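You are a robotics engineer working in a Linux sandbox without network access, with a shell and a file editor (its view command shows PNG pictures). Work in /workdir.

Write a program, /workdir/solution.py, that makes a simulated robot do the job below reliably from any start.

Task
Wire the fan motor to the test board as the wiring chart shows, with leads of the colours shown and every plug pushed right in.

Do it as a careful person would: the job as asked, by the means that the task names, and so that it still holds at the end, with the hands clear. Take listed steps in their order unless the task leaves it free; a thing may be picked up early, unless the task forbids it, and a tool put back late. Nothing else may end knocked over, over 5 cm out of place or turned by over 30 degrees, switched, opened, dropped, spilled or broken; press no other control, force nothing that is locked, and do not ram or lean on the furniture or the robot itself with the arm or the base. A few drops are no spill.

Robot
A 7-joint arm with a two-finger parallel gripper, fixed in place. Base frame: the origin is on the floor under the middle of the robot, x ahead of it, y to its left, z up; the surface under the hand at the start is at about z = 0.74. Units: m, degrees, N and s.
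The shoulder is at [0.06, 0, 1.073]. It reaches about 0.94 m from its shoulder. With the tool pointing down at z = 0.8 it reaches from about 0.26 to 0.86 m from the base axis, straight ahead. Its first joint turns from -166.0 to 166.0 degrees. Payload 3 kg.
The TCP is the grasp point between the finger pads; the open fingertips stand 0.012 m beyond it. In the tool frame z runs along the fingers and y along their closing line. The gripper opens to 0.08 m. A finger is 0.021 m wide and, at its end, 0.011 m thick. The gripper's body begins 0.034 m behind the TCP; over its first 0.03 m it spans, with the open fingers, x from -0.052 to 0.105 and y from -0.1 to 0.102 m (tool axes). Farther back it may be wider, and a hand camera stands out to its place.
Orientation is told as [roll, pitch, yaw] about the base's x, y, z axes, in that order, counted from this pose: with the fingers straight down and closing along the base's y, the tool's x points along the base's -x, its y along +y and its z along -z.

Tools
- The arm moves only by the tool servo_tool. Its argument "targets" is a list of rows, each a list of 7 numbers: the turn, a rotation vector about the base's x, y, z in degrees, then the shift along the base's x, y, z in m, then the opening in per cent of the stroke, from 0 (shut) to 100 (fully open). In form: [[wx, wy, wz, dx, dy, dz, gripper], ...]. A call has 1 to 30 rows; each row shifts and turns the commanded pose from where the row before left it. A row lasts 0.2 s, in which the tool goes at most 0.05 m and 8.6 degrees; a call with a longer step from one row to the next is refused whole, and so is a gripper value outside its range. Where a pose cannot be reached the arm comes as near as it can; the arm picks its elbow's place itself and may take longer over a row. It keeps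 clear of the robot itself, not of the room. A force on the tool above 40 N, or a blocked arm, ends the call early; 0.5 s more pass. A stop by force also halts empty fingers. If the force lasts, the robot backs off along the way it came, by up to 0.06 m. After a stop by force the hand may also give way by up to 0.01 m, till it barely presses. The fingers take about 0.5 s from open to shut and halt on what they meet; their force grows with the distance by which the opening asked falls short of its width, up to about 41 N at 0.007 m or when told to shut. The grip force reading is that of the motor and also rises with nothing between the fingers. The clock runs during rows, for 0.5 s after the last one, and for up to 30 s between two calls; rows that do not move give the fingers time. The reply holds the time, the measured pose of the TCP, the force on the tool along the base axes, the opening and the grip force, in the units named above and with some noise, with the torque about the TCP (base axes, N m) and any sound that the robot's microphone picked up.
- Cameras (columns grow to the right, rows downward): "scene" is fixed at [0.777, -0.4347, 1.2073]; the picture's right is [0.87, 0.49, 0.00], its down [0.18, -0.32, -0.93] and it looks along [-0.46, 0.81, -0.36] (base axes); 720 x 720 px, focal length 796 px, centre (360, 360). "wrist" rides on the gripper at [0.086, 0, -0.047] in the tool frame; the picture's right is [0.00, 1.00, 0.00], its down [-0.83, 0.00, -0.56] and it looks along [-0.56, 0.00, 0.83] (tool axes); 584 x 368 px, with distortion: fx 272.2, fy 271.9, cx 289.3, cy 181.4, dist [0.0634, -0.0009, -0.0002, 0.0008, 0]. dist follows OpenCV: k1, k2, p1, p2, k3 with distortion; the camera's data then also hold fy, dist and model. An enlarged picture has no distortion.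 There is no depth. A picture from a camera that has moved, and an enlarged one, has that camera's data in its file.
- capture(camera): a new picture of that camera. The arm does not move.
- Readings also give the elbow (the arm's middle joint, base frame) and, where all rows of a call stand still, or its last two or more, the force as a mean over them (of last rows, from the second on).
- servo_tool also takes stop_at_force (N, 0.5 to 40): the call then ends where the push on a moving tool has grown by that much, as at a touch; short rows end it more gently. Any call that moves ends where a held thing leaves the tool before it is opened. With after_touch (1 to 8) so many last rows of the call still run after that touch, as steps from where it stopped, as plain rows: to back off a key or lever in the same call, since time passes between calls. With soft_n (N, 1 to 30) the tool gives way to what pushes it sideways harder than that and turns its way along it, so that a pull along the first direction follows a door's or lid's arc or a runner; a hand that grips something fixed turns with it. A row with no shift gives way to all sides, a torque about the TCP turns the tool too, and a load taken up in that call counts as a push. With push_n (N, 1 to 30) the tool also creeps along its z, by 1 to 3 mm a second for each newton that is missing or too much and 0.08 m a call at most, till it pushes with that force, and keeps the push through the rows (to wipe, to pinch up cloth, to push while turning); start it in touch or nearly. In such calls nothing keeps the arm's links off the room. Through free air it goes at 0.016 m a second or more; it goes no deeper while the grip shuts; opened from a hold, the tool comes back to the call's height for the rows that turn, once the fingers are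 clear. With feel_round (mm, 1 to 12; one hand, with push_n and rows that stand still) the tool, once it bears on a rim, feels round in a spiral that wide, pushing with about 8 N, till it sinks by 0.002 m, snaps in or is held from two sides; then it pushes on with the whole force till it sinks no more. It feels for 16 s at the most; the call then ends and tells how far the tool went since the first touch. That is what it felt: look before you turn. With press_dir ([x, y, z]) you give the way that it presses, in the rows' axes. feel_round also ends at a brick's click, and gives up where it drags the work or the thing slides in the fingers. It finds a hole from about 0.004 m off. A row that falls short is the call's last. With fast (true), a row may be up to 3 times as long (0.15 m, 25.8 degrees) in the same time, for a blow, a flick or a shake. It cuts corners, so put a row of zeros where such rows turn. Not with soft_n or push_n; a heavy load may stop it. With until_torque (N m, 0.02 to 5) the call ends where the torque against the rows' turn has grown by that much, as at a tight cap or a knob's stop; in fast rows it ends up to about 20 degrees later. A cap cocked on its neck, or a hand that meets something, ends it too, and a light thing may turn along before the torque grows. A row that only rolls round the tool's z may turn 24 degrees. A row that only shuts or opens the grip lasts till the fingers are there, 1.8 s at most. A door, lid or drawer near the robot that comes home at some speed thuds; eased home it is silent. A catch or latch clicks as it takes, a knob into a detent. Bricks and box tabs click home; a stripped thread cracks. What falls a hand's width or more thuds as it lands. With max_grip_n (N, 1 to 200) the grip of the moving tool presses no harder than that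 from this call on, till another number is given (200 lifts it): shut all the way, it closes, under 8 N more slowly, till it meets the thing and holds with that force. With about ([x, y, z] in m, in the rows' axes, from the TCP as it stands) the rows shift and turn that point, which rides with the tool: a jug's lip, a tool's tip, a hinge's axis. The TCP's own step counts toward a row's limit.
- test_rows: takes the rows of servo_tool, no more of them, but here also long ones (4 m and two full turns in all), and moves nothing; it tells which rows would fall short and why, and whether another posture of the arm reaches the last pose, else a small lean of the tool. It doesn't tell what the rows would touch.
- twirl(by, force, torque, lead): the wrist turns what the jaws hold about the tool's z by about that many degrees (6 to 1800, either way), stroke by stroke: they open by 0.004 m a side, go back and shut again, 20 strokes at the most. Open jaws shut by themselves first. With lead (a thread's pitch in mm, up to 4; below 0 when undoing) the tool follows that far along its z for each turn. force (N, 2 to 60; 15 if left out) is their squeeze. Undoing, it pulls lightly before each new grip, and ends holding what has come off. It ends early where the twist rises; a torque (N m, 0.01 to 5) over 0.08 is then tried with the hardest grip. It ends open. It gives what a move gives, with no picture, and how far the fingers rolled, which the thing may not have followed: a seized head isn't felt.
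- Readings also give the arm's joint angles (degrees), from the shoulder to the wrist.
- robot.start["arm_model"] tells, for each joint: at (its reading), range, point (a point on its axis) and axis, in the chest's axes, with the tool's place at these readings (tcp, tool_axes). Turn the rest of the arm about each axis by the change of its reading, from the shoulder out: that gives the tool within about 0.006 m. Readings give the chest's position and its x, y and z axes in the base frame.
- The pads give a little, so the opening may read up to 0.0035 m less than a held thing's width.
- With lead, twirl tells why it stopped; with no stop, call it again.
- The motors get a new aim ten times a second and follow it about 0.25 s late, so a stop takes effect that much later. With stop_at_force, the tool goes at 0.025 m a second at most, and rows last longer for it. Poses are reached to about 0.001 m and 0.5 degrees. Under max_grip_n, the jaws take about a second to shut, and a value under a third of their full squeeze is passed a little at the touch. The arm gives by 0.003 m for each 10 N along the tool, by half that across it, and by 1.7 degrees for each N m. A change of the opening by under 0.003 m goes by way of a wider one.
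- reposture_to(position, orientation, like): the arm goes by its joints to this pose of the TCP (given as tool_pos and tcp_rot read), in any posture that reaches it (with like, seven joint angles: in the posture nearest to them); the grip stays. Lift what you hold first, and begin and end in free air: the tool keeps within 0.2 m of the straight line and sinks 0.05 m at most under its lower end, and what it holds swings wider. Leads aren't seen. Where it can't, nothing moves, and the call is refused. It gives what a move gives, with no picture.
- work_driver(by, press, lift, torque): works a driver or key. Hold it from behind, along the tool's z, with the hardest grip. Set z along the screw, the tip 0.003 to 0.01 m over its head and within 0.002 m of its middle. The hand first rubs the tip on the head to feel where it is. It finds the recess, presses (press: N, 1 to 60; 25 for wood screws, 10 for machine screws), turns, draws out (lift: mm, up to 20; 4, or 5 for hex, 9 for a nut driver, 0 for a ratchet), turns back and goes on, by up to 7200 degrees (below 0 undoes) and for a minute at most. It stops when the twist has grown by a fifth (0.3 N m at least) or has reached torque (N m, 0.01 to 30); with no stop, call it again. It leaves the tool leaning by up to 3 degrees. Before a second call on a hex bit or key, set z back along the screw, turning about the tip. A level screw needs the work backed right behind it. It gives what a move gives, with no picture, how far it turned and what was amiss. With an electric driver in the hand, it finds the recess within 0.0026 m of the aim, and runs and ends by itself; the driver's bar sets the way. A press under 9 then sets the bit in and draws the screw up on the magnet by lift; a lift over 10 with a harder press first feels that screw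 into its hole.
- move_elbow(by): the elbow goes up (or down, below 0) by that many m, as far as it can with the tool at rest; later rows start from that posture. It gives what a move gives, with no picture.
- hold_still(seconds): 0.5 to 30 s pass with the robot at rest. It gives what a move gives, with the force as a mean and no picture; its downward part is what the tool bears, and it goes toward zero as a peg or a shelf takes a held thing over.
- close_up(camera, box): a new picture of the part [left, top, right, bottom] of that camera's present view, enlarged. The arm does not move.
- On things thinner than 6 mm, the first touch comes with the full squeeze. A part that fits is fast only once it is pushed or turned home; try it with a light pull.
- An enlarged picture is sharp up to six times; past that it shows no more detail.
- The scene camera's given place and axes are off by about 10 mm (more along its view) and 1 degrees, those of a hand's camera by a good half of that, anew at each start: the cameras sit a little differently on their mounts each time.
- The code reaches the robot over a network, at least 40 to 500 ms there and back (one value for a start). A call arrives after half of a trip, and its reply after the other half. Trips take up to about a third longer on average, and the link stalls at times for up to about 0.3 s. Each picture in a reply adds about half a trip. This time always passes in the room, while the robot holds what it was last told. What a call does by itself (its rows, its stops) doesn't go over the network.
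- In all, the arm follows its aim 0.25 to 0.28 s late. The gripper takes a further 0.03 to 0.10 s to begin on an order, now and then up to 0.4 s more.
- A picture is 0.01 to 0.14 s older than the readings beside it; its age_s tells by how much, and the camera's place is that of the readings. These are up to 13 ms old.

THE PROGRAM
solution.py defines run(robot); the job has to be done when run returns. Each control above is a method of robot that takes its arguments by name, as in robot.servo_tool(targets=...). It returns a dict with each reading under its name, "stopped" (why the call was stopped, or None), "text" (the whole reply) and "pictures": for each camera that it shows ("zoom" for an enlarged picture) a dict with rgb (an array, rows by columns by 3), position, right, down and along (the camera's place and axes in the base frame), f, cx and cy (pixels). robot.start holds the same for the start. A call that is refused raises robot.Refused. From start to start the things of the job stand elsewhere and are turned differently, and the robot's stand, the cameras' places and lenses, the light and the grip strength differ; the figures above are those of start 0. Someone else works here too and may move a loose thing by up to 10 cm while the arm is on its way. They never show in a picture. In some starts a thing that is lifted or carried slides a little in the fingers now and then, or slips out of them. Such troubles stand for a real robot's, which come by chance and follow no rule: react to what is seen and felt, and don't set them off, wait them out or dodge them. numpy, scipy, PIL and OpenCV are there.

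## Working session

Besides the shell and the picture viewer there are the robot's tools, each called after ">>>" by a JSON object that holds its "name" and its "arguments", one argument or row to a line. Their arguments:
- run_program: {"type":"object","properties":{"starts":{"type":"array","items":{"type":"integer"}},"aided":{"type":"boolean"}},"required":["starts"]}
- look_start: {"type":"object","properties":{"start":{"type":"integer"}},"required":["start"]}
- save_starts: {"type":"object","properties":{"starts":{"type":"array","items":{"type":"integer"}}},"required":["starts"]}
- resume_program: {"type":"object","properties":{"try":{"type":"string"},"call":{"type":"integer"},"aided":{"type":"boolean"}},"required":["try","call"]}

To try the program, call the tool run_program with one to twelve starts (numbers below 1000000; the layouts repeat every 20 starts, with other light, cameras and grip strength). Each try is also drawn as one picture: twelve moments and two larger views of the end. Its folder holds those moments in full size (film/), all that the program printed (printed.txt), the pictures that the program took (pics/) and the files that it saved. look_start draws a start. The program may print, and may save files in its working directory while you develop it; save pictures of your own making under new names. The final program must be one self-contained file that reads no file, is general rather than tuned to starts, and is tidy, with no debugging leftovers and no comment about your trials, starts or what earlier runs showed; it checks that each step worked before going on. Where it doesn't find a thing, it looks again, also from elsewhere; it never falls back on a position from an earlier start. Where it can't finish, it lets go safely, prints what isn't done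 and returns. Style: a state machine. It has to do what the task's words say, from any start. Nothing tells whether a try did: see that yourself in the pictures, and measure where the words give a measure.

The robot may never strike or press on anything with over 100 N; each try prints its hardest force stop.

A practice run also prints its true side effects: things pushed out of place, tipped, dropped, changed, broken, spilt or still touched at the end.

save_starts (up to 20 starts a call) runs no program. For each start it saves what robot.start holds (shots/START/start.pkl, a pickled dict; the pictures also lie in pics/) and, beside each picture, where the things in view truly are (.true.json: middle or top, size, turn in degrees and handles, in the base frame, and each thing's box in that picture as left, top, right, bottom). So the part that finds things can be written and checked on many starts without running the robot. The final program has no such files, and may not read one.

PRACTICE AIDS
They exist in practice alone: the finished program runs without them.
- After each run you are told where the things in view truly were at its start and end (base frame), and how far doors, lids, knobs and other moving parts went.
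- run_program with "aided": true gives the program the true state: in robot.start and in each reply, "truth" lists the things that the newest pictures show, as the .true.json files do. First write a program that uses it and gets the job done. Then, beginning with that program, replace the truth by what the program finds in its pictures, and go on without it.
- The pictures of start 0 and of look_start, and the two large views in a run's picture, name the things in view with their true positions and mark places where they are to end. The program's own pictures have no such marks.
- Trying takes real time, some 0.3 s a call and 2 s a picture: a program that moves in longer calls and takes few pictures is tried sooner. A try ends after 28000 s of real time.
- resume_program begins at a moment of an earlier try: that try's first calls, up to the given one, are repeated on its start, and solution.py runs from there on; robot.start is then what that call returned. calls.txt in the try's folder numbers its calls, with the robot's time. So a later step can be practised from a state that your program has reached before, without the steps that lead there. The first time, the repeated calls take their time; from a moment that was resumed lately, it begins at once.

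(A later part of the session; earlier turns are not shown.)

>>> {"name": "run_program", "arguments": {
  "starts": [0,1,2,3,5,6,7,8,9,11]
}}

```text
start 0: the program ran to its end; ended at 41 s after 33 calls; force stops 0; side effects: none; picture: runs/007_start0/film.png
truly, at the start (base frame, m): red test lead middle [0.235, 0.388, 0.743]; red plug middle [0.251, 0.514, 0.746], turned -23.0 degrees; red plug middle [0.294, 0.512, 0.746], turned -20.0 degrees; yellow test lead middle [0.254, 0.372, 0.743]; yellow plug middle [0.333, 0.48, 0.746], turned -45.0 degrees; yellow plug middle [0.36, 0.451, 0.746], turned -44.0 degrees; red test lead middle [0.329, 0.287, 0.742]; red plug middle [0.381, 0.41, 0.746], turned -32.0 degrees; red plug middle [0.415, 0.389, 0.746], turned -32.0 degrees; black test lead middle [0.336, 0.199, 0.742]; black plug middle [0.399, 0.316, 0.746], turned -37.0 degrees; black plug middle [0.431, 0.292, 0.746], turned -37.0 degrees; red test lead middle [0.447, 0.137, 0.744]; red plug middle [0.489, 0.261, 0.746], turned -32.0 degrees; red plug middle [0.527, 0.246, 0.746], turned -32.0 degrees; yellow test lead middle [0.431, 0.093, 0.743]
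truly, at the end (base frame, m): red test lead middle [0.235, 0.388, 0.743]; red plug middle [0.251, 0.514, 0.746], turned -23.0 degrees; red plug middle [0.294, 0.512, 0.746], turned -20.0 degrees; yellow test lead middle [0.254, 0.372, 0.743]; yellow plug middle [0.333, 0.48, 0.746], turned -45.0 degrees; yellow plug middle [0.36, 0.451, 0.746], turned -44.0 degrees; red test lead middle [0.329, 0.287, 0.742]; red plug middle [0.381, 0.41, 0.746], turned -32.0 degrees; red plug middle [0.415, 0.389, 0.746], turned -32.0 degrees; black test lead middle [0.336, 0.199, 0.742]; black plug middle [0.399, 0.316, 0.746], turned -37.0 degrees; black plug middle [0.431, 0.292, 0.746], turned -37.0 degrees; red test lead middle [0.447, 0.137, 0.744]; red plug middle [0.489, 0.261, 0.746], turned -32.0 degrees; red plug middle [0.527, 0.246, 0.746], turned -32.0 degrees; yellow test lead middle [0.431, 0.093, 0.743]
board [0.321925840481769, 0.5618982927389508, 0.7397781421755832] 44.91506564705101 [-0.00146966828620561, 0.002752375981360045, 0.0038091102893173328, -0.0029691316589837238, -8.134259888000774e-06, -0.0005396519437537669] (0.04717776125573166, 0.0001387096971289271, 84)
(array([ 0.   , -0.333,  0.045]), np.float64(0.0)) (array([ 0.0002, -0.412 ,  0.0448]), np.float64(0.019480372588560613)) (array([ 0.0003, -0.523 ,  0.0448]), np.float64(0.019480372588560613))
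True [0.7049 0.3459 2.5059] [32.2, 15.7, -24.2, 108.3, -4.4, 71.7, -35.0]
True [3.5846 5.0899 1.8101] [44.0, 17.4, -13.7, 105.4, -2.4, 82.7, -14.1]
True [2.3176 1.1666 2.9059] [53.4, -2.4, -3.4, 129.7, 1.6, 70.8, 4.5]
True [1.8103 1.0973 0.3101] [65.4, 22.2, 2.0, 98.1, 8.7, 83.9, 19.8]
True [-0.4827  2.5867 -1.1605] [47.3, -39.0, -4.5, 166.3, -20.0, 2.6, 16.9]
real 51.225651025772095 40.7

start 1: the program ran to its end; ended at 46 s after 30 calls; force stops 0; side effects: none; picture: runs/007_start1/film.png
truly, at the start (base frame, m): red test lead middle [0.152, 0.527, 0.742]; red plug middle [0.271, 0.586, 0.746], turned -73.0 degrees; red plug middle [0.282, 0.547, 0.746], turned -73.0 degrees; yellow test lead middle [0.274, 0.484, 0.742]; yellow plug middle [0.343, 0.597, 0.746], turned -40.0 degrees; yellow plug middle [0.374, 0.571, 0.746], turned -40.0 degrees; red test lead middle [0.342, 0.392, 0.742]; red plug middle [0.421, 0.502, 0.746], turned -44.0 degrees; red plug middle [0.446, 0.469, 0.746], turned -52.0 degrees; black test lead middle [0.376, 0.337, 0.742]; black plug middle [0.468, 0.434, 0.746], turned -54.0 degrees; black plug middle [0.491, 0.401, 0.746], turned -57.0 degrees; red test lead middle [0.434, 0.27, 0.742]; red plug middle [0.521, 0.37, 0.746], turned -50.0 degrees; red plug middle [0.547, 0.34, 0.746], turned -50.0 degrees; yellow test lead middle [0.453, 0.201, 0.742]
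truly, at the end (base frame, m): red test lead middle [0.152, 0.527, 0.742]; red plug middle [0.271, 0.586, 0.746], turned -73.0 degrees; red plug middle [0.282, 0.547, 0.746], turned -73.0 degrees; yellow test lead middle [0.274, 0.484, 0.742]; yellow plug middle [0.343, 0.597, 0.746], turned -40.0 degrees; yellow plug middle [0.374, 0.571, 0.746], turned -40.0 degrees; red test lead middle [0.342, 0.392, 0.742]; red plug middle [0.421, 0.502, 0.746], turned -44.0 degrees; red plug middle [0.446, 0.469, 0.746], turned -52.0 degrees; black test lead middle [0.376, 0.337, 0.742]; black plug middle [0.468, 0.434, 0.746], turned -54.0 degrees; black plug middle [0.491, 0.401, 0.746], turned -57.0 degrees; red test lead middle [0.434, 0.27, 0.742]; red plug middle [0.521, 0.37, 0.746], turned -50.0 degrees; red plug middle [0.547, 0.34, 0.746], turned -50.0 degrees; yellow test lead middle [0.453, 0.201, 0.742]
board [0.3575701872145533, 0.6691094179462622, 0.7393257122450475] 44.934089016683494 [8.38894286785731e-05, 0.003183502802358136, -0.002386945831197172, -0.0019090875333657108, -0.002256391021356489, -0.004382674880282523] (0.048471870022590596, 0.00015595434197790707, 68)
(array([-0.   , -0.333,  0.045]), np.float64(0.0)) (array([ 0.0003, -0.4121,  0.0448]), np.float64(-0.006444633457903137)) (array([ 0.0003, -0.5231,  0.0448]), np.float64(-0.006444633457903137))
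True [-0.7197 -1.777   0.3583] [27.5, 25.9, -10.9, 91.9, -3.7, 78.7, -26.3]
True [-1.0913 -0.667   1.7625] [39.6, 33.3, -3.3, 80.2, -2.0, 92.3, -8.0]
True [ 0.2448 -0.887   2.1583] [49.6, 14.7, 4.5, 107.5, 1.7, 75.7, 8.4]
True [-0.1966 -0.555   3.3625] [62.8, 47.0, 8.3, 57.7, 4.4, 99.4, 24.8]
True [ 0.2654 -1.1578  0.0919] [40.1, -17.4, 6.4, 147.8, -32.7, -0.6, 35.1]
real 52.38748598098755 45.0

start 2: the program ran to its end; ended at 41 s after 36 calls; force stops 0; side effects: none; picture: runs/007_start2/film.png
truly, at the start (base frame, m): red test lead middle [0.109, 0.603, 0.742]; red plug middle [0.196, 0.706, 0.746], turned -55.0 degrees; red plug middle [0.218, 0.673, 0.746], turned -55.0 degrees; yellow test lead middle [0.169, 0.517, 0.742]; yellow plug middle [0.232, 0.633, 0.746], turned -37.0 degrees; yellow plug middle [0.264, 0.609, 0.746], turned -37.0 degrees; red test lead middle [0.247, 0.456, 0.742]; red plug middle [0.329, 0.561, 0.746], turned -47.0 degrees; red plug middle [0.356, 0.531, 0.746], turned -47.0 degrees; black test lead middle [0.322, 0.364, 0.742]; black plug middle [0.372, 0.486, 0.746], turned -31.0 degrees; black plug middle [0.407, 0.466, 0.746], turned -35.0 degrees; red test lead middle [0.317, 0.308, 0.743]; red plug middle [0.406, 0.41, 0.746], turned -43.0 degrees; red plug middle [0.424, 0.379, 0.746], turned -46.0 degrees; yellow test lead middle [0.344, 0.198, 0.742]
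truly, at the end (base frame, m): red test lead middle [0.109, 0.603, 0.742]; red plug middle [0.196, 0.706, 0.746], turned -55.0 degrees; red plug middle [0.218, 0.673, 0.746], turned -55.0 degrees; yellow test lead middle [0.169, 0.517, 0.742]; yellow plug middle [0.232, 0.633, 0.746], turned -37.0 degrees; yellow plug middle [0.264, 0.609, 0.746], turned -37.0 degrees; red test lead middle [0.247, 0.456, 0.742]; red plug middle [0.329, 0.561, 0.746], turned -47.0 degrees; red plug middle [0.356, 0.531, 0.746], turned -47.0 degrees; black test lead middle [0.322, 0.364, 0.742]; black plug middle [0.372, 0.486, 0.746], turned -31.0 degrees; black plug middle [0.407, 0.466, 0.746], turned -35.0 degrees; red test lead middle [0.317, 0.308, 0.743]; red plug middle [0.406, 0.41, 0.746], turned -43.0 degrees; red plug middle [0.424, 0.379, 0.746], turned -46.0 degrees; yellow test lead middle [0.344, 0.198, 0.742]
board [0.2509247212223281, 0.704282928729276, 0.7397866470578394] 44.9808363459243 [-0.004211133146211996, -0.0014117645600346482, 0.013967557849694261, 0.002902485215667305, 0.000881000190369111, 0.0031415743999450396] (0.06884022930760816, 0.0001256866341964932, 89)
(array([ 0.   , -0.333,  0.045]), np.float64(0.0)) (array([ 0.0002, -0.412 ,  0.0448]), np.float64(0.01821262685172087)) (array([ 0.0002, -0.523 ,  0.0448]), np.float64(0.01821262685172087))
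True [ 0.428  -0.2587  3.8974] [22.7, 10.5, 2.5, 113.2, -6.6, 73.3, -16.8]
True [3.5435 1.8567 0.2016] [38.5, 23.2, 8.0, 96.5, -2.6, 86.4, 2.2]
True [-1.3294  1.5486 -1.2026] [48.3, 10.9, 17.2, 114.0, 3.0, 72.5, 19.6]
True [-0.6872 -1.0745 -0.9984] [63.9, 47.4, 20.7, 60.3, -0.2, 95.3, 36.1]
True [-1.3331  0.1511 -0.269 ] [38.9, -25.1, 20.5, 150.5, -41.8, 6.0, 56.1]
real 55.75381302833557 40.4

start 3: the program ran to its end; ended at 41 s after 33 calls; force stops 0; side effects: none; picture: runs/007_start3/film.png
truly, at the start (base frame, m): red test lead middle [0.226, 0.396, 0.742]; red plug middle [0.287, 0.513, 0.746], turned -36.0 degrees; red plug middle [0.319, 0.49, 0.746], turned -36.0 degrees; yellow test lead middle [0.232, 0.316, 0.742]; yellow plug middle [0.313, 0.422, 0.746], turned -45.0 degrees; yellow plug middle [0.34, 0.393, 0.746], turned -46.0 degrees; red test lead middle [0.315, 0.3, 0.742]; red plug middle [0.4, 0.403, 0.746], turned -48.0 degrees; red plug middle [0.427, 0.373, 0.746], turned -48.0 degrees; black test lead middle [0.364, 0.249, 0.742]; black plug middle [0.452, 0.348, 0.746], turned -50.0 degrees; black plug middle [0.478, 0.317, 0.746], turned -50.0 degrees; red test lead middle [0.412, 0.211, 0.742]; red plug middle [0.515, 0.294, 0.746], turned -60.0 degrees; red plug middle [0.535, 0.26, 0.746], turned -60.0 degrees; yellow test lead middle [0.461, 0.044, 0.744]
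truly, at the end (base frame, m): red test lead middle [0.226, 0.396, 0.742]; red plug middle [0.287, 0.513, 0.746], turned -36.0 degrees; red plug middle [0.319, 0.49, 0.746], turned -36.0 degrees; yellow test lead middle [0.232, 0.316, 0.742]; yellow plug middle [0.313, 0.422, 0.746], turned -45.0 degrees; yellow plug middle [0.34, 0.393, 0.746], turned -46.0 degrees; red test lead middle [0.315, 0.3, 0.742]; red plug middle [0.4, 0.403, 0.746], turned -48.0 degrees; red plug middle [0.427, 0.373, 0.746], turned -48.0 degrees; black test lead middle [0.364, 0.249, 0.742]; black plug middle [0.452, 0.348, 0.746], turned -50.0 degrees; black plug middle [0.478, 0.317, 0.746], turned -50.0 degrees; red test lead middle [0.412, 0.211, 0.742]; red plug middle [0.515, 0.294, 0.746], turned -60.0 degrees; red plug middle [0.535, 0.26, 0.746], turned -60.0 degrees; yellow test lead middle [0.461, 0.044, 0.744]
board [0.321331503088269, 0.5618967304367375, 0.7399324920567707] 45.010585773356944 [0.0034362867459136206, -0.011139166132348569, -0.0034526000564965693, -0.00011437780809465659, -0.0034126515052398244, -0.003131695430557785] (0.06075552801055176, 0.00014584611234695795, 80)
(array([ 0.   , -0.333,  0.045]), np.float64(0.0)) (array([ 0.    , -0.4119,  0.045 ]), np.float64(0.05046553023970546)) (array([ 0.0001, -0.5229,  0.045 ]), np.float64(0.05046553023970546))
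True [-1.1506 -2.0281  0.0515] [31.0, 15.8, -23.1, 108.3, -4.7, 71.5, -34.9]
True [0.1607 0.1207 1.7557] [42.7, 17.2, -12.8, 105.7, -2.9, 82.7, -14.4]
True [-0.3006 -1.4931  1.0515] [52.2, -2.7, -2.4, 130.3, 1.4, 70.5, 3.9]
True [2.2835 0.7968 0.6557] [64.7, 22.1, 2.8, 98.2, 8.7, 83.9, 19.7]
True [-0.6027  1.0722  1.0851] [47.4, -39.3, -4.5, 166.2, -18.5, 3.1, 15.5]
real 49.49278974533081 40.3

start 5: the program ran to its end; ended at 35 s after 30 calls; force stops 0; side effects: none; picture: runs/007_start5/film.png
truly, at the start (base frame, m): red test lead middle [0.217, 0.61, 0.742]; red plug middle [0.298, 0.715, 0.746], turned -46.0 degrees; red plug middle [0.325, 0.686, 0.746], turned -46.0 degrees; yellow test lead middle [0.298, 0.524, 0.743]; yellow plug middle [0.379, 0.632, 0.746], turned -43.0 degrees; yellow plug middle [0.385, 0.616, 0.746], turned -34.0 degrees; red test lead middle [0.336, 0.495, 0.743]; red plug middle [0.434, 0.576, 0.746], turned -63.0 degrees; red plug middle [0.459, 0.555, 0.746], turned -60.0 degrees; black test lead middle [0.392, 0.403, 0.742]; black plug middle [0.472, 0.509, 0.746], turned -45.0 degrees; black plug middle [0.5, 0.48, 0.746], turned -46.0 degrees; red test lead middle [0.407, 0.337, 0.742]; red plug middle [0.504, 0.428, 0.746], turned -55.0 degrees; red plug middle [0.526, 0.395, 0.746], turned -55.0 degrees; yellow test lead middle [0.464, 0.288, 0.742]
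truly, at the end (base frame, m): red test lead middle [0.217, 0.61, 0.742]; red plug middle [0.298, 0.715, 0.746], turned -46.0 degrees; red plug middle [0.325, 0.686, 0.746], turned -46.0 degrees; yellow test lead middle [0.298, 0.524, 0.743]; yellow plug middle [0.379, 0.632, 0.746], turned -43.0 degrees; yellow plug middle [0.385, 0.616, 0.746], turned -34.0 degrees; red test lead middle [0.336, 0.495, 0.743]; red plug middle [0.434, 0.576, 0.746], turned -63.0 degrees; red plug middle [0.459, 0.555, 0.746], turned -60.0 degrees; black test lead middle [0.392, 0.403, 0.742]; black plug middle [0.472, 0.509, 0.746], turned -45.0 degrees; black plug middle [0.5, 0.48, 0.746], turned -46.0 degrees; red test lead middle [0.407, 0.337, 0.742]; red plug middle [0.504, 0.428, 0.746], turned -55.0 degrees; red plug middle [0.526, 0.395, 0.746], turned -55.0 degrees; yellow test lead middle [0.464, 0.288, 0.742]
board [0.35773633058428844, 0.739527390298724, 0.7399442789790887] 45.022977920850174 [0.005200969545772582, -0.003345862510114769, 0.013502559645133711, -0.006761727554540536, -0.0005230498151786733, 0.000835625137852166] (0.06078016025958627, 0.00015460129533763855, 66)
(array([ 0.   , -0.333,  0.045]), np.float64(0.0)) (array([ 0.0002, -0.4121,  0.0448]), np.float64(0.00682602399552934)) (array([ 0.0002, -0.5231,  0.0448]), np.float64(0.00682602399552934))
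True [ 0.0467 -1.0966 -0.7602] [30.0, 31.0, -7.7, 83.4, -2.5, 82.7, -21.6]
True [-0.7915 -1.7199 -0.1561] [43.3, 44.6, -3.4, 61.3, 0.2, 99.9, -4.8]
True [-0.7866 -0.4904 -0.1602] [54.8, 24.8, 3.0, 92.7, 2.7, 80.2, 12.1]
True [-17.199  -45.5138   3.7439] [65.1, 64.5, 5.9, 25.9, 4.6, 112.0, 24.7]
True [-15.3277 -48.0519   1.3733] [37.2, -11.0, 7.5, 140.7, -43.8, -2.1, 44.9]
real 43.503787994384766 34.7

start 6: the program ran to its end; ended at 37 s after 33 calls; force stops 0; side effects: none; picture: runs/007_start6/film.png
truly, at the start (base frame, m): red test lead middle [0.238, 0.35, 0.742]; red plug middle [0.299, 0.468, 0.746], turned -36.0 degrees; red plug middle [0.331, 0.444, 0.746], turned -36.0 degrees; yellow test lead middle [0.312, 0.336, 0.742]; yellow plug middle [0.391, 0.442, 0.746], turned -45.0 degrees; yellow plug middle [0.419, 0.414, 0.746], turned -45.0 degrees; red test lead middle [0.407, 0.262, 0.742]; red plug middle [0.446, 0.389, 0.746], turned -25.0 degrees; red plug middle [0.482, 0.372, 0.746], turned -29.0 degrees; black test lead middle [0.453, 0.199, 0.744]; black plug middle [0.513, 0.31, 0.746], turned 160.0 degrees; black plug middle [0.545, 0.295, 0.746], turned 137.0 degrees; red test lead middle [0.449, 0.163, 0.742]; red plug middle [0.543, 0.257, 0.746], turned -54.0 degrees; red plug middle [0.566, 0.225, 0.746], turned -54.0 degrees; yellow test lead middle [0.522, 0.061, 0.742]
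truly, at the end (base frame, m): red test lead middle [0.238, 0.35, 0.742]; red plug middle [0.299, 0.468, 0.746], turned -36.0 degrees; red plug middle [0.331, 0.444, 0.746], turned -36.0 degrees; yellow test lead middle [0.312, 0.336, 0.742]; yellow plug middle [0.391, 0.442, 0.746], turned -45.0 degrees; yellow plug middle [0.419, 0.414, 0.746], turned -45.0 degrees; red test lead middle [0.407, 0.262, 0.742]; red plug middle [0.446, 0.389, 0.746], turned -25.0 degrees; red plug middle [0.482, 0.372, 0.746], turned -29.0 degrees; black test lead middle [0.453, 0.199, 0.744]; black plug middle [0.513, 0.31, 0.746], turned 160.0 degrees; black plug middle [0.545, 0.295, 0.746], turned 137.0 degrees; red test lead middle [0.449, 0.163, 0.742]; red plug middle [0.543, 0.257, 0.746], turned -54.0 degrees; red plug middle [0.566, 0.225, 0.746], turned -54.0 degrees; yellow test lead middle [0.522, 0.061, 0.742]
board [0.3930064721601941, 0.5609489128583585, 0.7395691147793267] 44.99882227467348 [0.0031716256798659127, -0.0007976780470687814, 0.007678041891887699, 0.004352150344609276, -0.002576210977668962, 0.002049717513235124] (0.05267429749762889, 0.00013826861561823156, 80)
(array([ 0.   , -0.333,  0.045]), np.float64(0.0)) (array([ 0.0001, -0.4121,  0.045 ]), np.float64(0.057857589977913904)) (array([ 0.0002, -0.5231,  0.045 ]), np.float64(0.057857589977913904))
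True [0.4305 0.6456 1.4149] [24.3, 28.2, -18.7, 89.7, -2.5, 77.7, -37.7]
True [-0.2796 -0.0196  1.7191] [39.3, 28.4, -13.9, 89.2, -1.9, 87.9, -18.7]
True [-0.6382  0.4736  2.5149] [49.6, 4.9, -5.7, 120.7, 0.3, 72.4, -1.2]
True [-1.3483  1.7883  1.4191] [60.5, 27.3, 1.3, 89.9, 6.8, 88.0, 15.1]
True [-0.5811  0.4214  3.5485] [50.9, -28.6, -12.8, 158.3, -8.8, 0.1, 0.7]
real 49.41949915885925 36.4

start 7: the program ran to its end; ended at 35 s after 33 calls; force stops 0; side effects: none; picture: runs/007_start7/film.png
truly, at the start (base frame, m): red test lead middle [0.189, 0.433, 0.742]; red plug middle [0.277, 0.533, 0.746], turned -50.0 degrees; red plug middle [0.302, 0.502, 0.746], turned -50.0 degrees; yellow test lead middle [0.264, 0.351, 0.742]; yellow plug middle [0.323, 0.47, 0.746], turned -35.0 degrees; yellow plug middle [0.356, 0.447, 0.746], turned -35.0 degrees; red test lead middle [0.272, 0.277, 0.742]; red plug middle [0.347, 0.387, 0.746], turned -43.0 degrees; red plug middle [0.376, 0.359, 0.746], turned -43.0 degrees; black test lead middle [0.359, 0.208, 0.742]; black plug middle [0.418, 0.327, 0.746], turned -35.0 degrees; black plug middle [0.451, 0.304, 0.746], turned -35.0 degrees; red test lead middle [0.455, 0.18, 0.742]; red plug middle [0.519, 0.296, 0.746], turned -38.0 degrees; red plug middle [0.55, 0.271, 0.746], turned -38.0 degrees; yellow test lead middle [0.43, 0.095, 0.743]
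truly, at the end (base frame, m): red test lead middle [0.189, 0.433, 0.742]; red plug middle [0.277, 0.533, 0.746], turned -50.0 degrees; red plug middle [0.302, 0.502, 0.746], turned -50.0 degrees; yellow test lead middle [0.264, 0.351, 0.742]; yellow plug middle [0.323, 0.47, 0.746], turned -35.0 degrees; yellow plug middle [0.356, 0.447, 0.746], turned -35.0 degrees; red test lead middle [0.272, 0.277, 0.742]; red plug middle [0.347, 0.387, 0.746], turned -43.0 degrees; red plug middle [0.376, 0.359, 0.746], turned -43.0 degrees; black test lead middle [0.359, 0.208, 0.742]; black plug middle [0.418, 0.327, 0.746], turned -35.0 degrees; black plug middle [0.451, 0.304, 0.746], turned -35.0 degrees; red test lead middle [0.455, 0.18, 0.742]; red plug middle [0.519, 0.296, 0.746], turned -38.0 degrees; red plug middle [0.55, 0.271, 0.746], turned -38.0 degrees; yellow test lead middle [0.43, 0.095, 0.743]
board [0.32227757331785656, 0.5616517345530361, 0.7399796911736287] 45.010644157329274 [-0.003902979673236826, -0.0018447996075680614, 0.004439691371873998, -0.00047327234178743603, -0.007750932039063672, -0.011274042579140702] (0.10499586048309031, 0.00014986961649724294, 82)
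(array([ 0.   , -0.333,  0.045]), np.float64(0.0)) (array([-0.0001, -0.4118,  0.0452]), np.float64(0.07950671860822922)) (array([ 0.0001, -0.5228,  0.0452]), np.float64(0.07950671860822922))
True [-0.4446 -1.2566  0.4044] [31.3, 16.1, -23.4, 107.9, -4.5, 71.8, -35.3]
True [ 0.23   -1.5826  0.1085] [43.0, 17.4, -13.3, 105.7, -2.9, 82.3, -14.3]
True [-0.3721 -0.7922 -1.4956] [52.6, -2.5, -2.8, 130.5, 1.3, 70.1, 4.2]
True [-0.4752 -0.3403  0.3085] [64.9, 21.8, 2.5, 98.7, 8.7, 83.9, 19.6]
True [-0.3919 -0.631  -0.1621] [47.9, -39.1, -5.4, 166.1, -18.5, 3.2, 15.2]
real 47.32004976272583 34.5

start 8: the program ran to its end; ended at 46 s after 33 calls; force stops 0; side effects: none; picture: runs/007_start8/film.png
truly, at the start (base frame, m): red test lead middle [0.254, 0.54, 0.742]; red plug middle [0.359, 0.622, 0.746], turned -61.0 degrees; red plug middle [0.378, 0.587, 0.746], turned -61.0 degrees; yellow test lead middle [0.332, 0.46, 0.742]; yellow plug middle [0.433, 0.547, 0.746], turned -58.0 degrees; yellow plug middle [0.454, 0.513, 0.746], turned -58.0 degrees; red test lead middle [0.431, 0.383, 0.742]; red plug middle [0.494, 0.498, 0.746], turned -36.0 degrees; red plug middle [0.527, 0.475, 0.746], turned -36.0 degrees; black test lead middle [0.462, 0.325, 0.742]; black plug middle [0.543, 0.431, 0.746], turned -47.0 degrees; black plug middle [0.571, 0.401, 0.746], turned -47.0 degrees; red test lead middle [0.555, 0.294, 0.742]; red plug middle [0.631, 0.403, 0.746], turned -43.0 degrees; red plug middle [0.66, 0.376, 0.746], turned -44.0 degrees; yellow test lead middle [0.546, 0.16, 0.742]
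truly, at the end (base frame, m): red test lead middle [0.254, 0.54, 0.742]; red plug middle [0.359, 0.622, 0.746], turned -61.0 degrees; red plug middle [0.378, 0.587, 0.746], turned -61.0 degrees; yellow test lead middle [0.332, 0.46, 0.742]; yellow plug middle [0.433, 0.547, 0.746], turned -58.0 degrees; yellow plug middle [0.454, 0.513, 0.746], turned -58.0 degrees; red test lead middle [0.431, 0.383, 0.742]; red plug middle [0.494, 0.498, 0.746], turned -36.0 degrees; red plug middle [0.527, 0.475, 0.746], turned -36.0 degrees; black test lead middle [0.462, 0.325, 0.742]; black plug middle [0.543, 0.431, 0.746], turned -47.0 degrees; black plug middle [0.571, 0.401, 0.746], turned -47.0 degrees; red test lead middle [0.555, 0.294, 0.742]; red plug middle [0.631, 0.403, 0.746], turned -43.0 degrees; red plug middle [0.66, 0.376, 0.746], turned -44.0 degrees; yellow test lead middle [0.546, 0.16, 0.742]
board [0.4286696542811305, 0.6686767195851258, 0.7395914593099017] 44.934477452395164 [-0.001963588419783614, 0.002288971099575629, -0.009030872998848787, 0.001313655424243529, 0.013117868510575961, -0.0055973328862900795] (0.08798285229515224, 0.0001543824300615774, 85)
(array([-0.   , -0.333,  0.045]), np.float64(0.0)) (array([ 0.0005, -0.4122,  0.0445]), np.float64(-0.0753850676313732)) (array([ 0.0004, -0.5232,  0.0445]), np.float64(-0.0753850676313732))
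True [-1.6887 -2.8858 -2.9074] [10.1, 40.2, 9.9, 68.9, -14.3, 87.6, -23.7]
True [ 1.194  -2.0554 -2.4032] [27.3, 50.6, 12.6, 52.3, -13.4, 103.9, -7.3]
True [ 2.249  -2.5581 -2.7074] [31.3, 24.2, 20.1, 95.7, -6.2, 79.7, 8.1]
True [-0.3774 -7.2494  3.6968] [56.7, 65.4, 20.2, 25.6, -8.9, 114.2, 22.5]
True [-1.8244 -9.3389  2.2262] [37.4, -9.9, 9.3, 141.7, 8.9, -2.2, -6.9]
real 54.523996353149414 45.4

start 9: the program ran to its end; ended at 39 s after 33 calls; force stops 0; side effects: none; picture: runs/007_start9/film.png
truly, at the start (base frame, m): red test lead middle [0.259, 0.241, 0.742]; red plug middle [0.329, 0.353, 0.746], turned -41.0 degrees; red plug middle [0.36, 0.327, 0.746], turned -41.0 degrees; yellow test lead middle [0.276, 0.35, 0.742]; yellow plug middle [0.322, 0.474, 0.746], turned -28.0 degrees; yellow plug middle [0.357, 0.455, 0.746], turned -29.0 degrees; red test lead middle [0.365, 0.258, 0.742]; red plug middle [0.411, 0.383, 0.746], turned -29.0 degrees; red plug middle [0.446, 0.364, 0.746], turned -29.0 degrees; black test lead middle [0.418, 0.153, 0.743]; black plug middle [0.464, 0.282, 0.746], turned -26.0 degrees; black plug middle [0.491, 0.257, 0.746], turned -26.0 degrees; red test lead middle [0.456, 0.14, 0.743]; red plug middle [0.539, 0.236, 0.746], turned -47.0 degrees; red plug middle [0.57, 0.215, 0.746], turned -51.0 degrees; yellow test lead middle [0.404, 0.069, 0.743]
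truly, at the end (base frame, m): red test lead middle [0.259, 0.241, 0.742]; red plug middle [0.329, 0.353, 0.746], turned -41.0 degrees; red plug middle [0.36, 0.327, 0.746], turned -41.0 degrees; yellow test lead middle [0.276, 0.35, 0.742]; yellow plug middle [0.322, 0.474, 0.746], turned -28.0 degrees; yellow plug middle [0.357, 0.455, 0.746], turned -29.0 degrees; red test lead middle [0.365, 0.258, 0.742]; red plug middle [0.411, 0.383, 0.746], turned -29.0 degrees; red plug middle [0.446, 0.364, 0.746], turned -29.0 degrees; black test lead middle [0.418, 0.153, 0.743]; black plug middle [0.464, 0.282, 0.746], turned -26.0 degrees; black plug middle [0.491, 0.257, 0.746], turned -26.0 degrees; red test lead middle [0.456, 0.14, 0.743]; red plug middle [0.539, 0.236, 0.746], turned -47.0 degrees; red plug middle [0.57, 0.215, 0.746], turned -51.0 degrees; yellow test lead middle [0.404, 0.069, 0.743]
board [0.3573350484397796, 0.5256075316394432, 0.7396815567620596] 45.03089604506178 [0.0003944536865390565, -0.002158770142752527, -0.004490996301859914, 0.010420648644818514, -0.0011674902738341543, -0.002107199639767921] (0.07731296750102151, 0.0001551465639472632, 81)
(array([-0.   , -0.333,  0.045]), np.float64(0.0)) (array([ 0.   , -0.412,  0.045]), np.float64(0.027982229245196777)) (array([ 0.0001, -0.523 ,  0.045 ]), np.float64(0.027982229245196777))
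True [ 1.3273 -1.5594 -0.9975] [33.2, 22.9, -30.8, 100.8, -0.5, 72.7, -41.8]
True [-0.4012  0.2831  0.2067] [48.4, 20.9, -24.6, 102.5, -0.8, 82.9, -21.3]
True [-0.5125 -0.7405 -0.7975] [59.0, -3.1, -14.8, 131.0, -1.3, 70.0, 0.2]
True [-0.191   0.0403 -1.0933] [70.2, 19.1, -8.1, 103.1, 10.0, 83.3, 13.6]
True [-0.5425  0.1299 -0.3639] [51.7, -39.6, -18.2, 165.5, -24.6, 3.7, 10.7]
real 47.39567470550537 38.5

start 11: the program ran to its end; ended at 39 s after 30 calls; force stops 0; side effects: none; picture: runs/007_start11/film.png
truly, at the start (base frame, m): red test lead middle [0.121, 0.426, 0.742]; red plug middle [0.217, 0.517, 0.746], turned -55.0 degrees; red plug middle [0.24, 0.484, 0.746], turned -55.0 degrees; yellow test lead middle [0.222, 0.36, 0.742]; yellow plug middle [0.293, 0.473, 0.746], turned -41.0 degrees; yellow plug middle [0.323, 0.447, 0.746], turned -41.0 degrees; red test lead middle [0.268, 0.296, 0.742]; red plug middle [0.334, 0.411, 0.746], turned -39.0 degrees; red plug middle [0.365, 0.386, 0.746], turned -39.0 degrees; black test lead middle [0.34, 0.248, 0.742]; black plug middle [0.405, 0.364, 0.746], turned -37.0 degrees; black plug middle [0.437, 0.34, 0.746], turned -37.0 degrees; red test lead middle [0.334, 0.163, 0.742]; red plug middle [0.413, 0.27, 0.746], turned -45.0 degrees; red plug middle [0.44, 0.241, 0.746], turned -45.0 degrees; yellow test lead middle [0.4, 0.122, 0.742]
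truly, at the end (base frame, m): red test lead middle [0.121, 0.426, 0.742]; red plug middle [0.217, 0.517, 0.746], turned -55.0 degrees; red plug middle [0.24, 0.484, 0.746], turned -55.0 degrees; yellow test lead middle [0.222, 0.36, 0.742]; yellow plug middle [0.293, 0.473, 0.746], turned -41.0 degrees; yellow plug middle [0.323, 0.447, 0.746], turned -41.0 degrees; red test lead middle [0.268, 0.296, 0.742]; red plug middle [0.334, 0.411, 0.746], turned -39.0 degrees; red plug middle [0.365, 0.386, 0.746], turned -39.0 degrees; black test lead middle [0.34, 0.248, 0.742]; black plug middle [0.405, 0.364, 0.746], turned -37.0 degrees; black plug middle [0.437, 0.34, 0.746], turned -37.0 degrees; red test lead middle [0.334, 0.163, 0.742]; red plug middle [0.413, 0.27, 0.746], turned -45.0 degrees; red plug middle [0.44, 0.241, 0.746], turned -45.0 degrees; yellow test lead middle [0.4, 0.122, 0.742]
board [0.28725930313664183, 0.597307130635327, 0.7397578311792705] 44.99206152429029 [-0.0011001623247310862, 0.0013735841663638016, -0.004113162939336956, -0.004473376145165489, -0.002398163539325659, 0.016174179953853986] (0.06329716972729343, 0.0001807541496923486, 69)
(array([-0.   , -0.333,  0.045]), np.float64(0.0)) (array([ 0.0004, -0.4123,  0.0447]), np.float64(-0.04987230803658349)) (array([ 0.0003, -0.5233,  0.0447]), np.float64(-0.04987230803658349))
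True [-0.7132 -0.5065  1.5262] [32.3, 10.8, -19.4, 114.3, -6.3, 70.9, -29.3]
True [-1.0229  1.2406  1.1304] [43.4, 15.1, -8.3, 108.4, -2.4, 82.0, -9.1]
True [-0.2018  1.5136  1.4262] [53.0, -1.6, 2.6, 129.0, 3.6, 70.3, 9.0]
True [-1.0062  0.7858  1.1304] [64.8, 25.6, 7.5, 93.1, 8.5, 85.0, 24.7]
True [-1.2726  1.4606 -0.0402] [46.4, -38.4, 3.4, 164.9, -24.3, 4.1, 28.7]
real 47.82248878479004 38.5
```

```bash
cd /workdir && ls . src dev runs | head -100 && cat src/10_base.py
```

```text
.:
dev
pics
runs
shots
solution.py
src
start0
v

dev:
__pycache__
ba0.py
ba1.py
ba2.py
ba3.py
ex.py
info.py
lay.py
lib0.py
m.py
mont.py
proj.py
rect.py
run_collect.py
t1.py
u.py

runs:
002_start0
003_start0
004_start0
005_start0
006_start10
006_start11
006_start3
006_start4
007_start0
007_start1
007_start11
007_start2
007_start3
007_start5
007_start6
007_start7
007_start8
007_start9

src:
10_base.py
20_board.py
"""Wire the fan motor to the test board with the test leads, as the wiring chart shows."""
import itertools

import cv2
import numpy as np
from scipy import ndimage
from scipy.optimize import least_squares
from scipy.spatial.transform import Rotation

# Sizes of the equipment, in metres.
BENCH_Z = 0.74
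SOCKET_PITCH = 0.037
SOCKET_HEIGHT = 0.045
DISC_WIDTH = 0.0143
BOARD_HEIGHT = 0.080
BOX_SOCKETS = (10, 4)

# The hand.
STROKE = 0.08
FINGER_TIP = 0.012
CAMERA_AT = np.array([0.0864, 0.0, -0.0473])
FRAME = (0, 0, 584, 368)
TOOL_DOWN = np.diag([-1.0, 1.0, -1.0])
UP = np.array([0.0, 0.0, 1.0])


class Trouble(Exception):
    """A step did not work; the text says which."""


def unit(v):
    return v / np.linalg.norm(v)


def heading(degrees):
    a = np.radians(degrees)
    return np.array([np.cos(a), np.sin(a), 0.0])


def wrap(degrees):
    return (degrees + 180.0) % 360.0 - 180.0


def attitude(yaw, pitch=0.0, roll=0.0):
    """Tool axes for a hand that faces along yaw; below zero, pitch leans the hand back."""
    return Rotation.from_euler("xyz", [roll, pitch, yaw], degrees=True).as_matrix() @ TOOL_DOWN


def moved(pose, shift):
    return pose[0] + shift, pose[1]


class Frame:
    """Axes on the bench: x into the face of the board, y to the left, z up from the bench top."""

    def __init__(self, origin=(0.0, 0.0, BENCH_Z), yaw=0.0):
        self.origin = np.array(origin, float)
        self.axes = Rotation.from_euler("z", yaw, degrees=True).as_matrix()

    def pose(self, position, axes):
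        return self.axes.T @ (np.asarray(position) - self.origin), self.axes.T @ axes


class Arm:
    """Moves the hand to poses in a frame, and keeps the last readings."""

    def __init__(self, robot):
        self.robot = robot
        self.frame = Frame()
        self.reply = robot.start
        self.gap = STROKE
        self.heard = ""
        self.aim = self.pose

    def use_frame(self, frame):
        old = self.frame
        self.aim = frame.pose(old.origin + old.axes @ self.aim[0], old.axes @ self.aim[1])
        self.frame = frame

    @property
    def pose(self):
        roll, pitch, yaw = self.reply["tcp_rot"]
        return self.frame.pose(self.reply["tool_pos"], attitude(yaw, pitch, roll))

    @property
    def force(self):
        return self.frame.axes.T @ self.reply.get("mean force", self.reply["force"])

    @property
    def opening(self):
        return self.reply["opening"]

    def rows(self, start, end, step):
        shift = self.frame.axes @ (end[0] - start[0])
        turn = self.frame.axes @ Rotation.from_matrix(end[1] @ start[1].T).as_rotvec(degrees=True)
        count = int(max(np.linalg.norm(shift) / step, np.linalg.norm(turn) / 8.4)) + 1
        return [(turn / count, shift / count)] * count

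    def move(self, *poses, gap=None, step=0.045, rest=0, **options):
        """Go through the poses in straight lines. False if the move was stopped on the way."""
        self.gap = self.gap if gap is None else gap
        percent = float(np.clip(100.0 * self.gap / STROKE, 0.0, 100.0))
        way = [self.aim, *poses]
        rows = [row for a, b in zip(way, way[1:]) for row in self.rows(a, b, step)]
        rows += [(np.zeros(3), np.zeros(3))] * (rest if rows else max(rest, 1))
        for first in range(0, len(rows), 30):
            targets = [[*map(float, turn), *map(float, shift), percent] for turn, shift in rows[first:first + 30]]
            self.reply = self.robot.servo_tool(targets=targets, **options)
            self.heard += str(self.reply.get("heard", ""))
            if self.reply["stopped"]:
                self.aim = self.aim_after_stop(way)
                return False
        self.aim = way[-1]
        return True

    def aim_after_stop(self, way):
        position, axes = self.pose
        if len(way) == 2 and "row's line" in self.reply["stopped"] and np.allclose(way[0][1], way[1][1], atol=1e-3):
            along = unit(way[1][0] - way[0][0] + 1e-12)
            return way[0][0] + along * ((position - way[0][0]) @ along), way[1][1]
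        return position, axes


class View:
    """An undistorted picture of the hand's camera, with the camera's corrected pose."""

    def __init__(self, picture, frame, mount):
        self.rgb = picture["rgb"]
        self.f = picture["f"]
        self.centre = np.array([picture["cx"], picture["cy"]]) - 0.5
        left, _, right = np.linalg.svd(np.array([picture["right"], picture["down"], picture["along"]]).T)
        self.given = frame.pose(picture["position"], left @ right)
        self.set_mount(mount)

    def set_mount(self, mount):
        position, axes = self.given
        self.position = position + axes @ mount[:3]
        self.axes = axes @ Rotation.from_rotvec(mount[3:6]).as_matrix()

    def depth(self, points):
        return (points - self.position) @ self.axes[:, 2]

    def project(self, points):
        q = (points - self.position) @ self.axes
        return self.centre + self.f * q[..., :2] / np.maximum(q[..., 2:], 1e-4)

    def rays(self, pixels):
        xy = (np.asarray(pixels, float) - self.centre) / self.f
        return np.concatenate([xy, np.ones_like(xy[..., :1])], -1) @ self.axes.T

    def on_level(self, pixels, height):
        rays = self.rays(pixels)
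        return self.position + rays * (height - self.position[2]) / np.minimum(rays[..., 2:], -1e-3)

    def homography(self, corner, across, down):
        """From the cells (column, row) of a flat grid to pixels."""
        lens = np.array([[self.f, 0, self.centre[0]], [0, self.f, self.centre[1]], [0, 0, 1]])
        return lens @ self.axes.T @ np.column_stack([across, down, corner - self.position])


class Eye:
    """The hand's camera, with the error of its mount once that is measured."""

    def __init__(self, arm):
        self.arm = arm
        self.mount = np.zeros(6)

    def look(self, box=FRAME):
        reply = self.arm.robot.close_up(camera="wrist", box=[int(b) for b in box])
        return View(reply["pictures"]["zoom"], self.arm.frame, self.mount)


def pose_for_camera(place, axes):
    return np.asarray(place) - axes @ CAMERA_AT, axes
```

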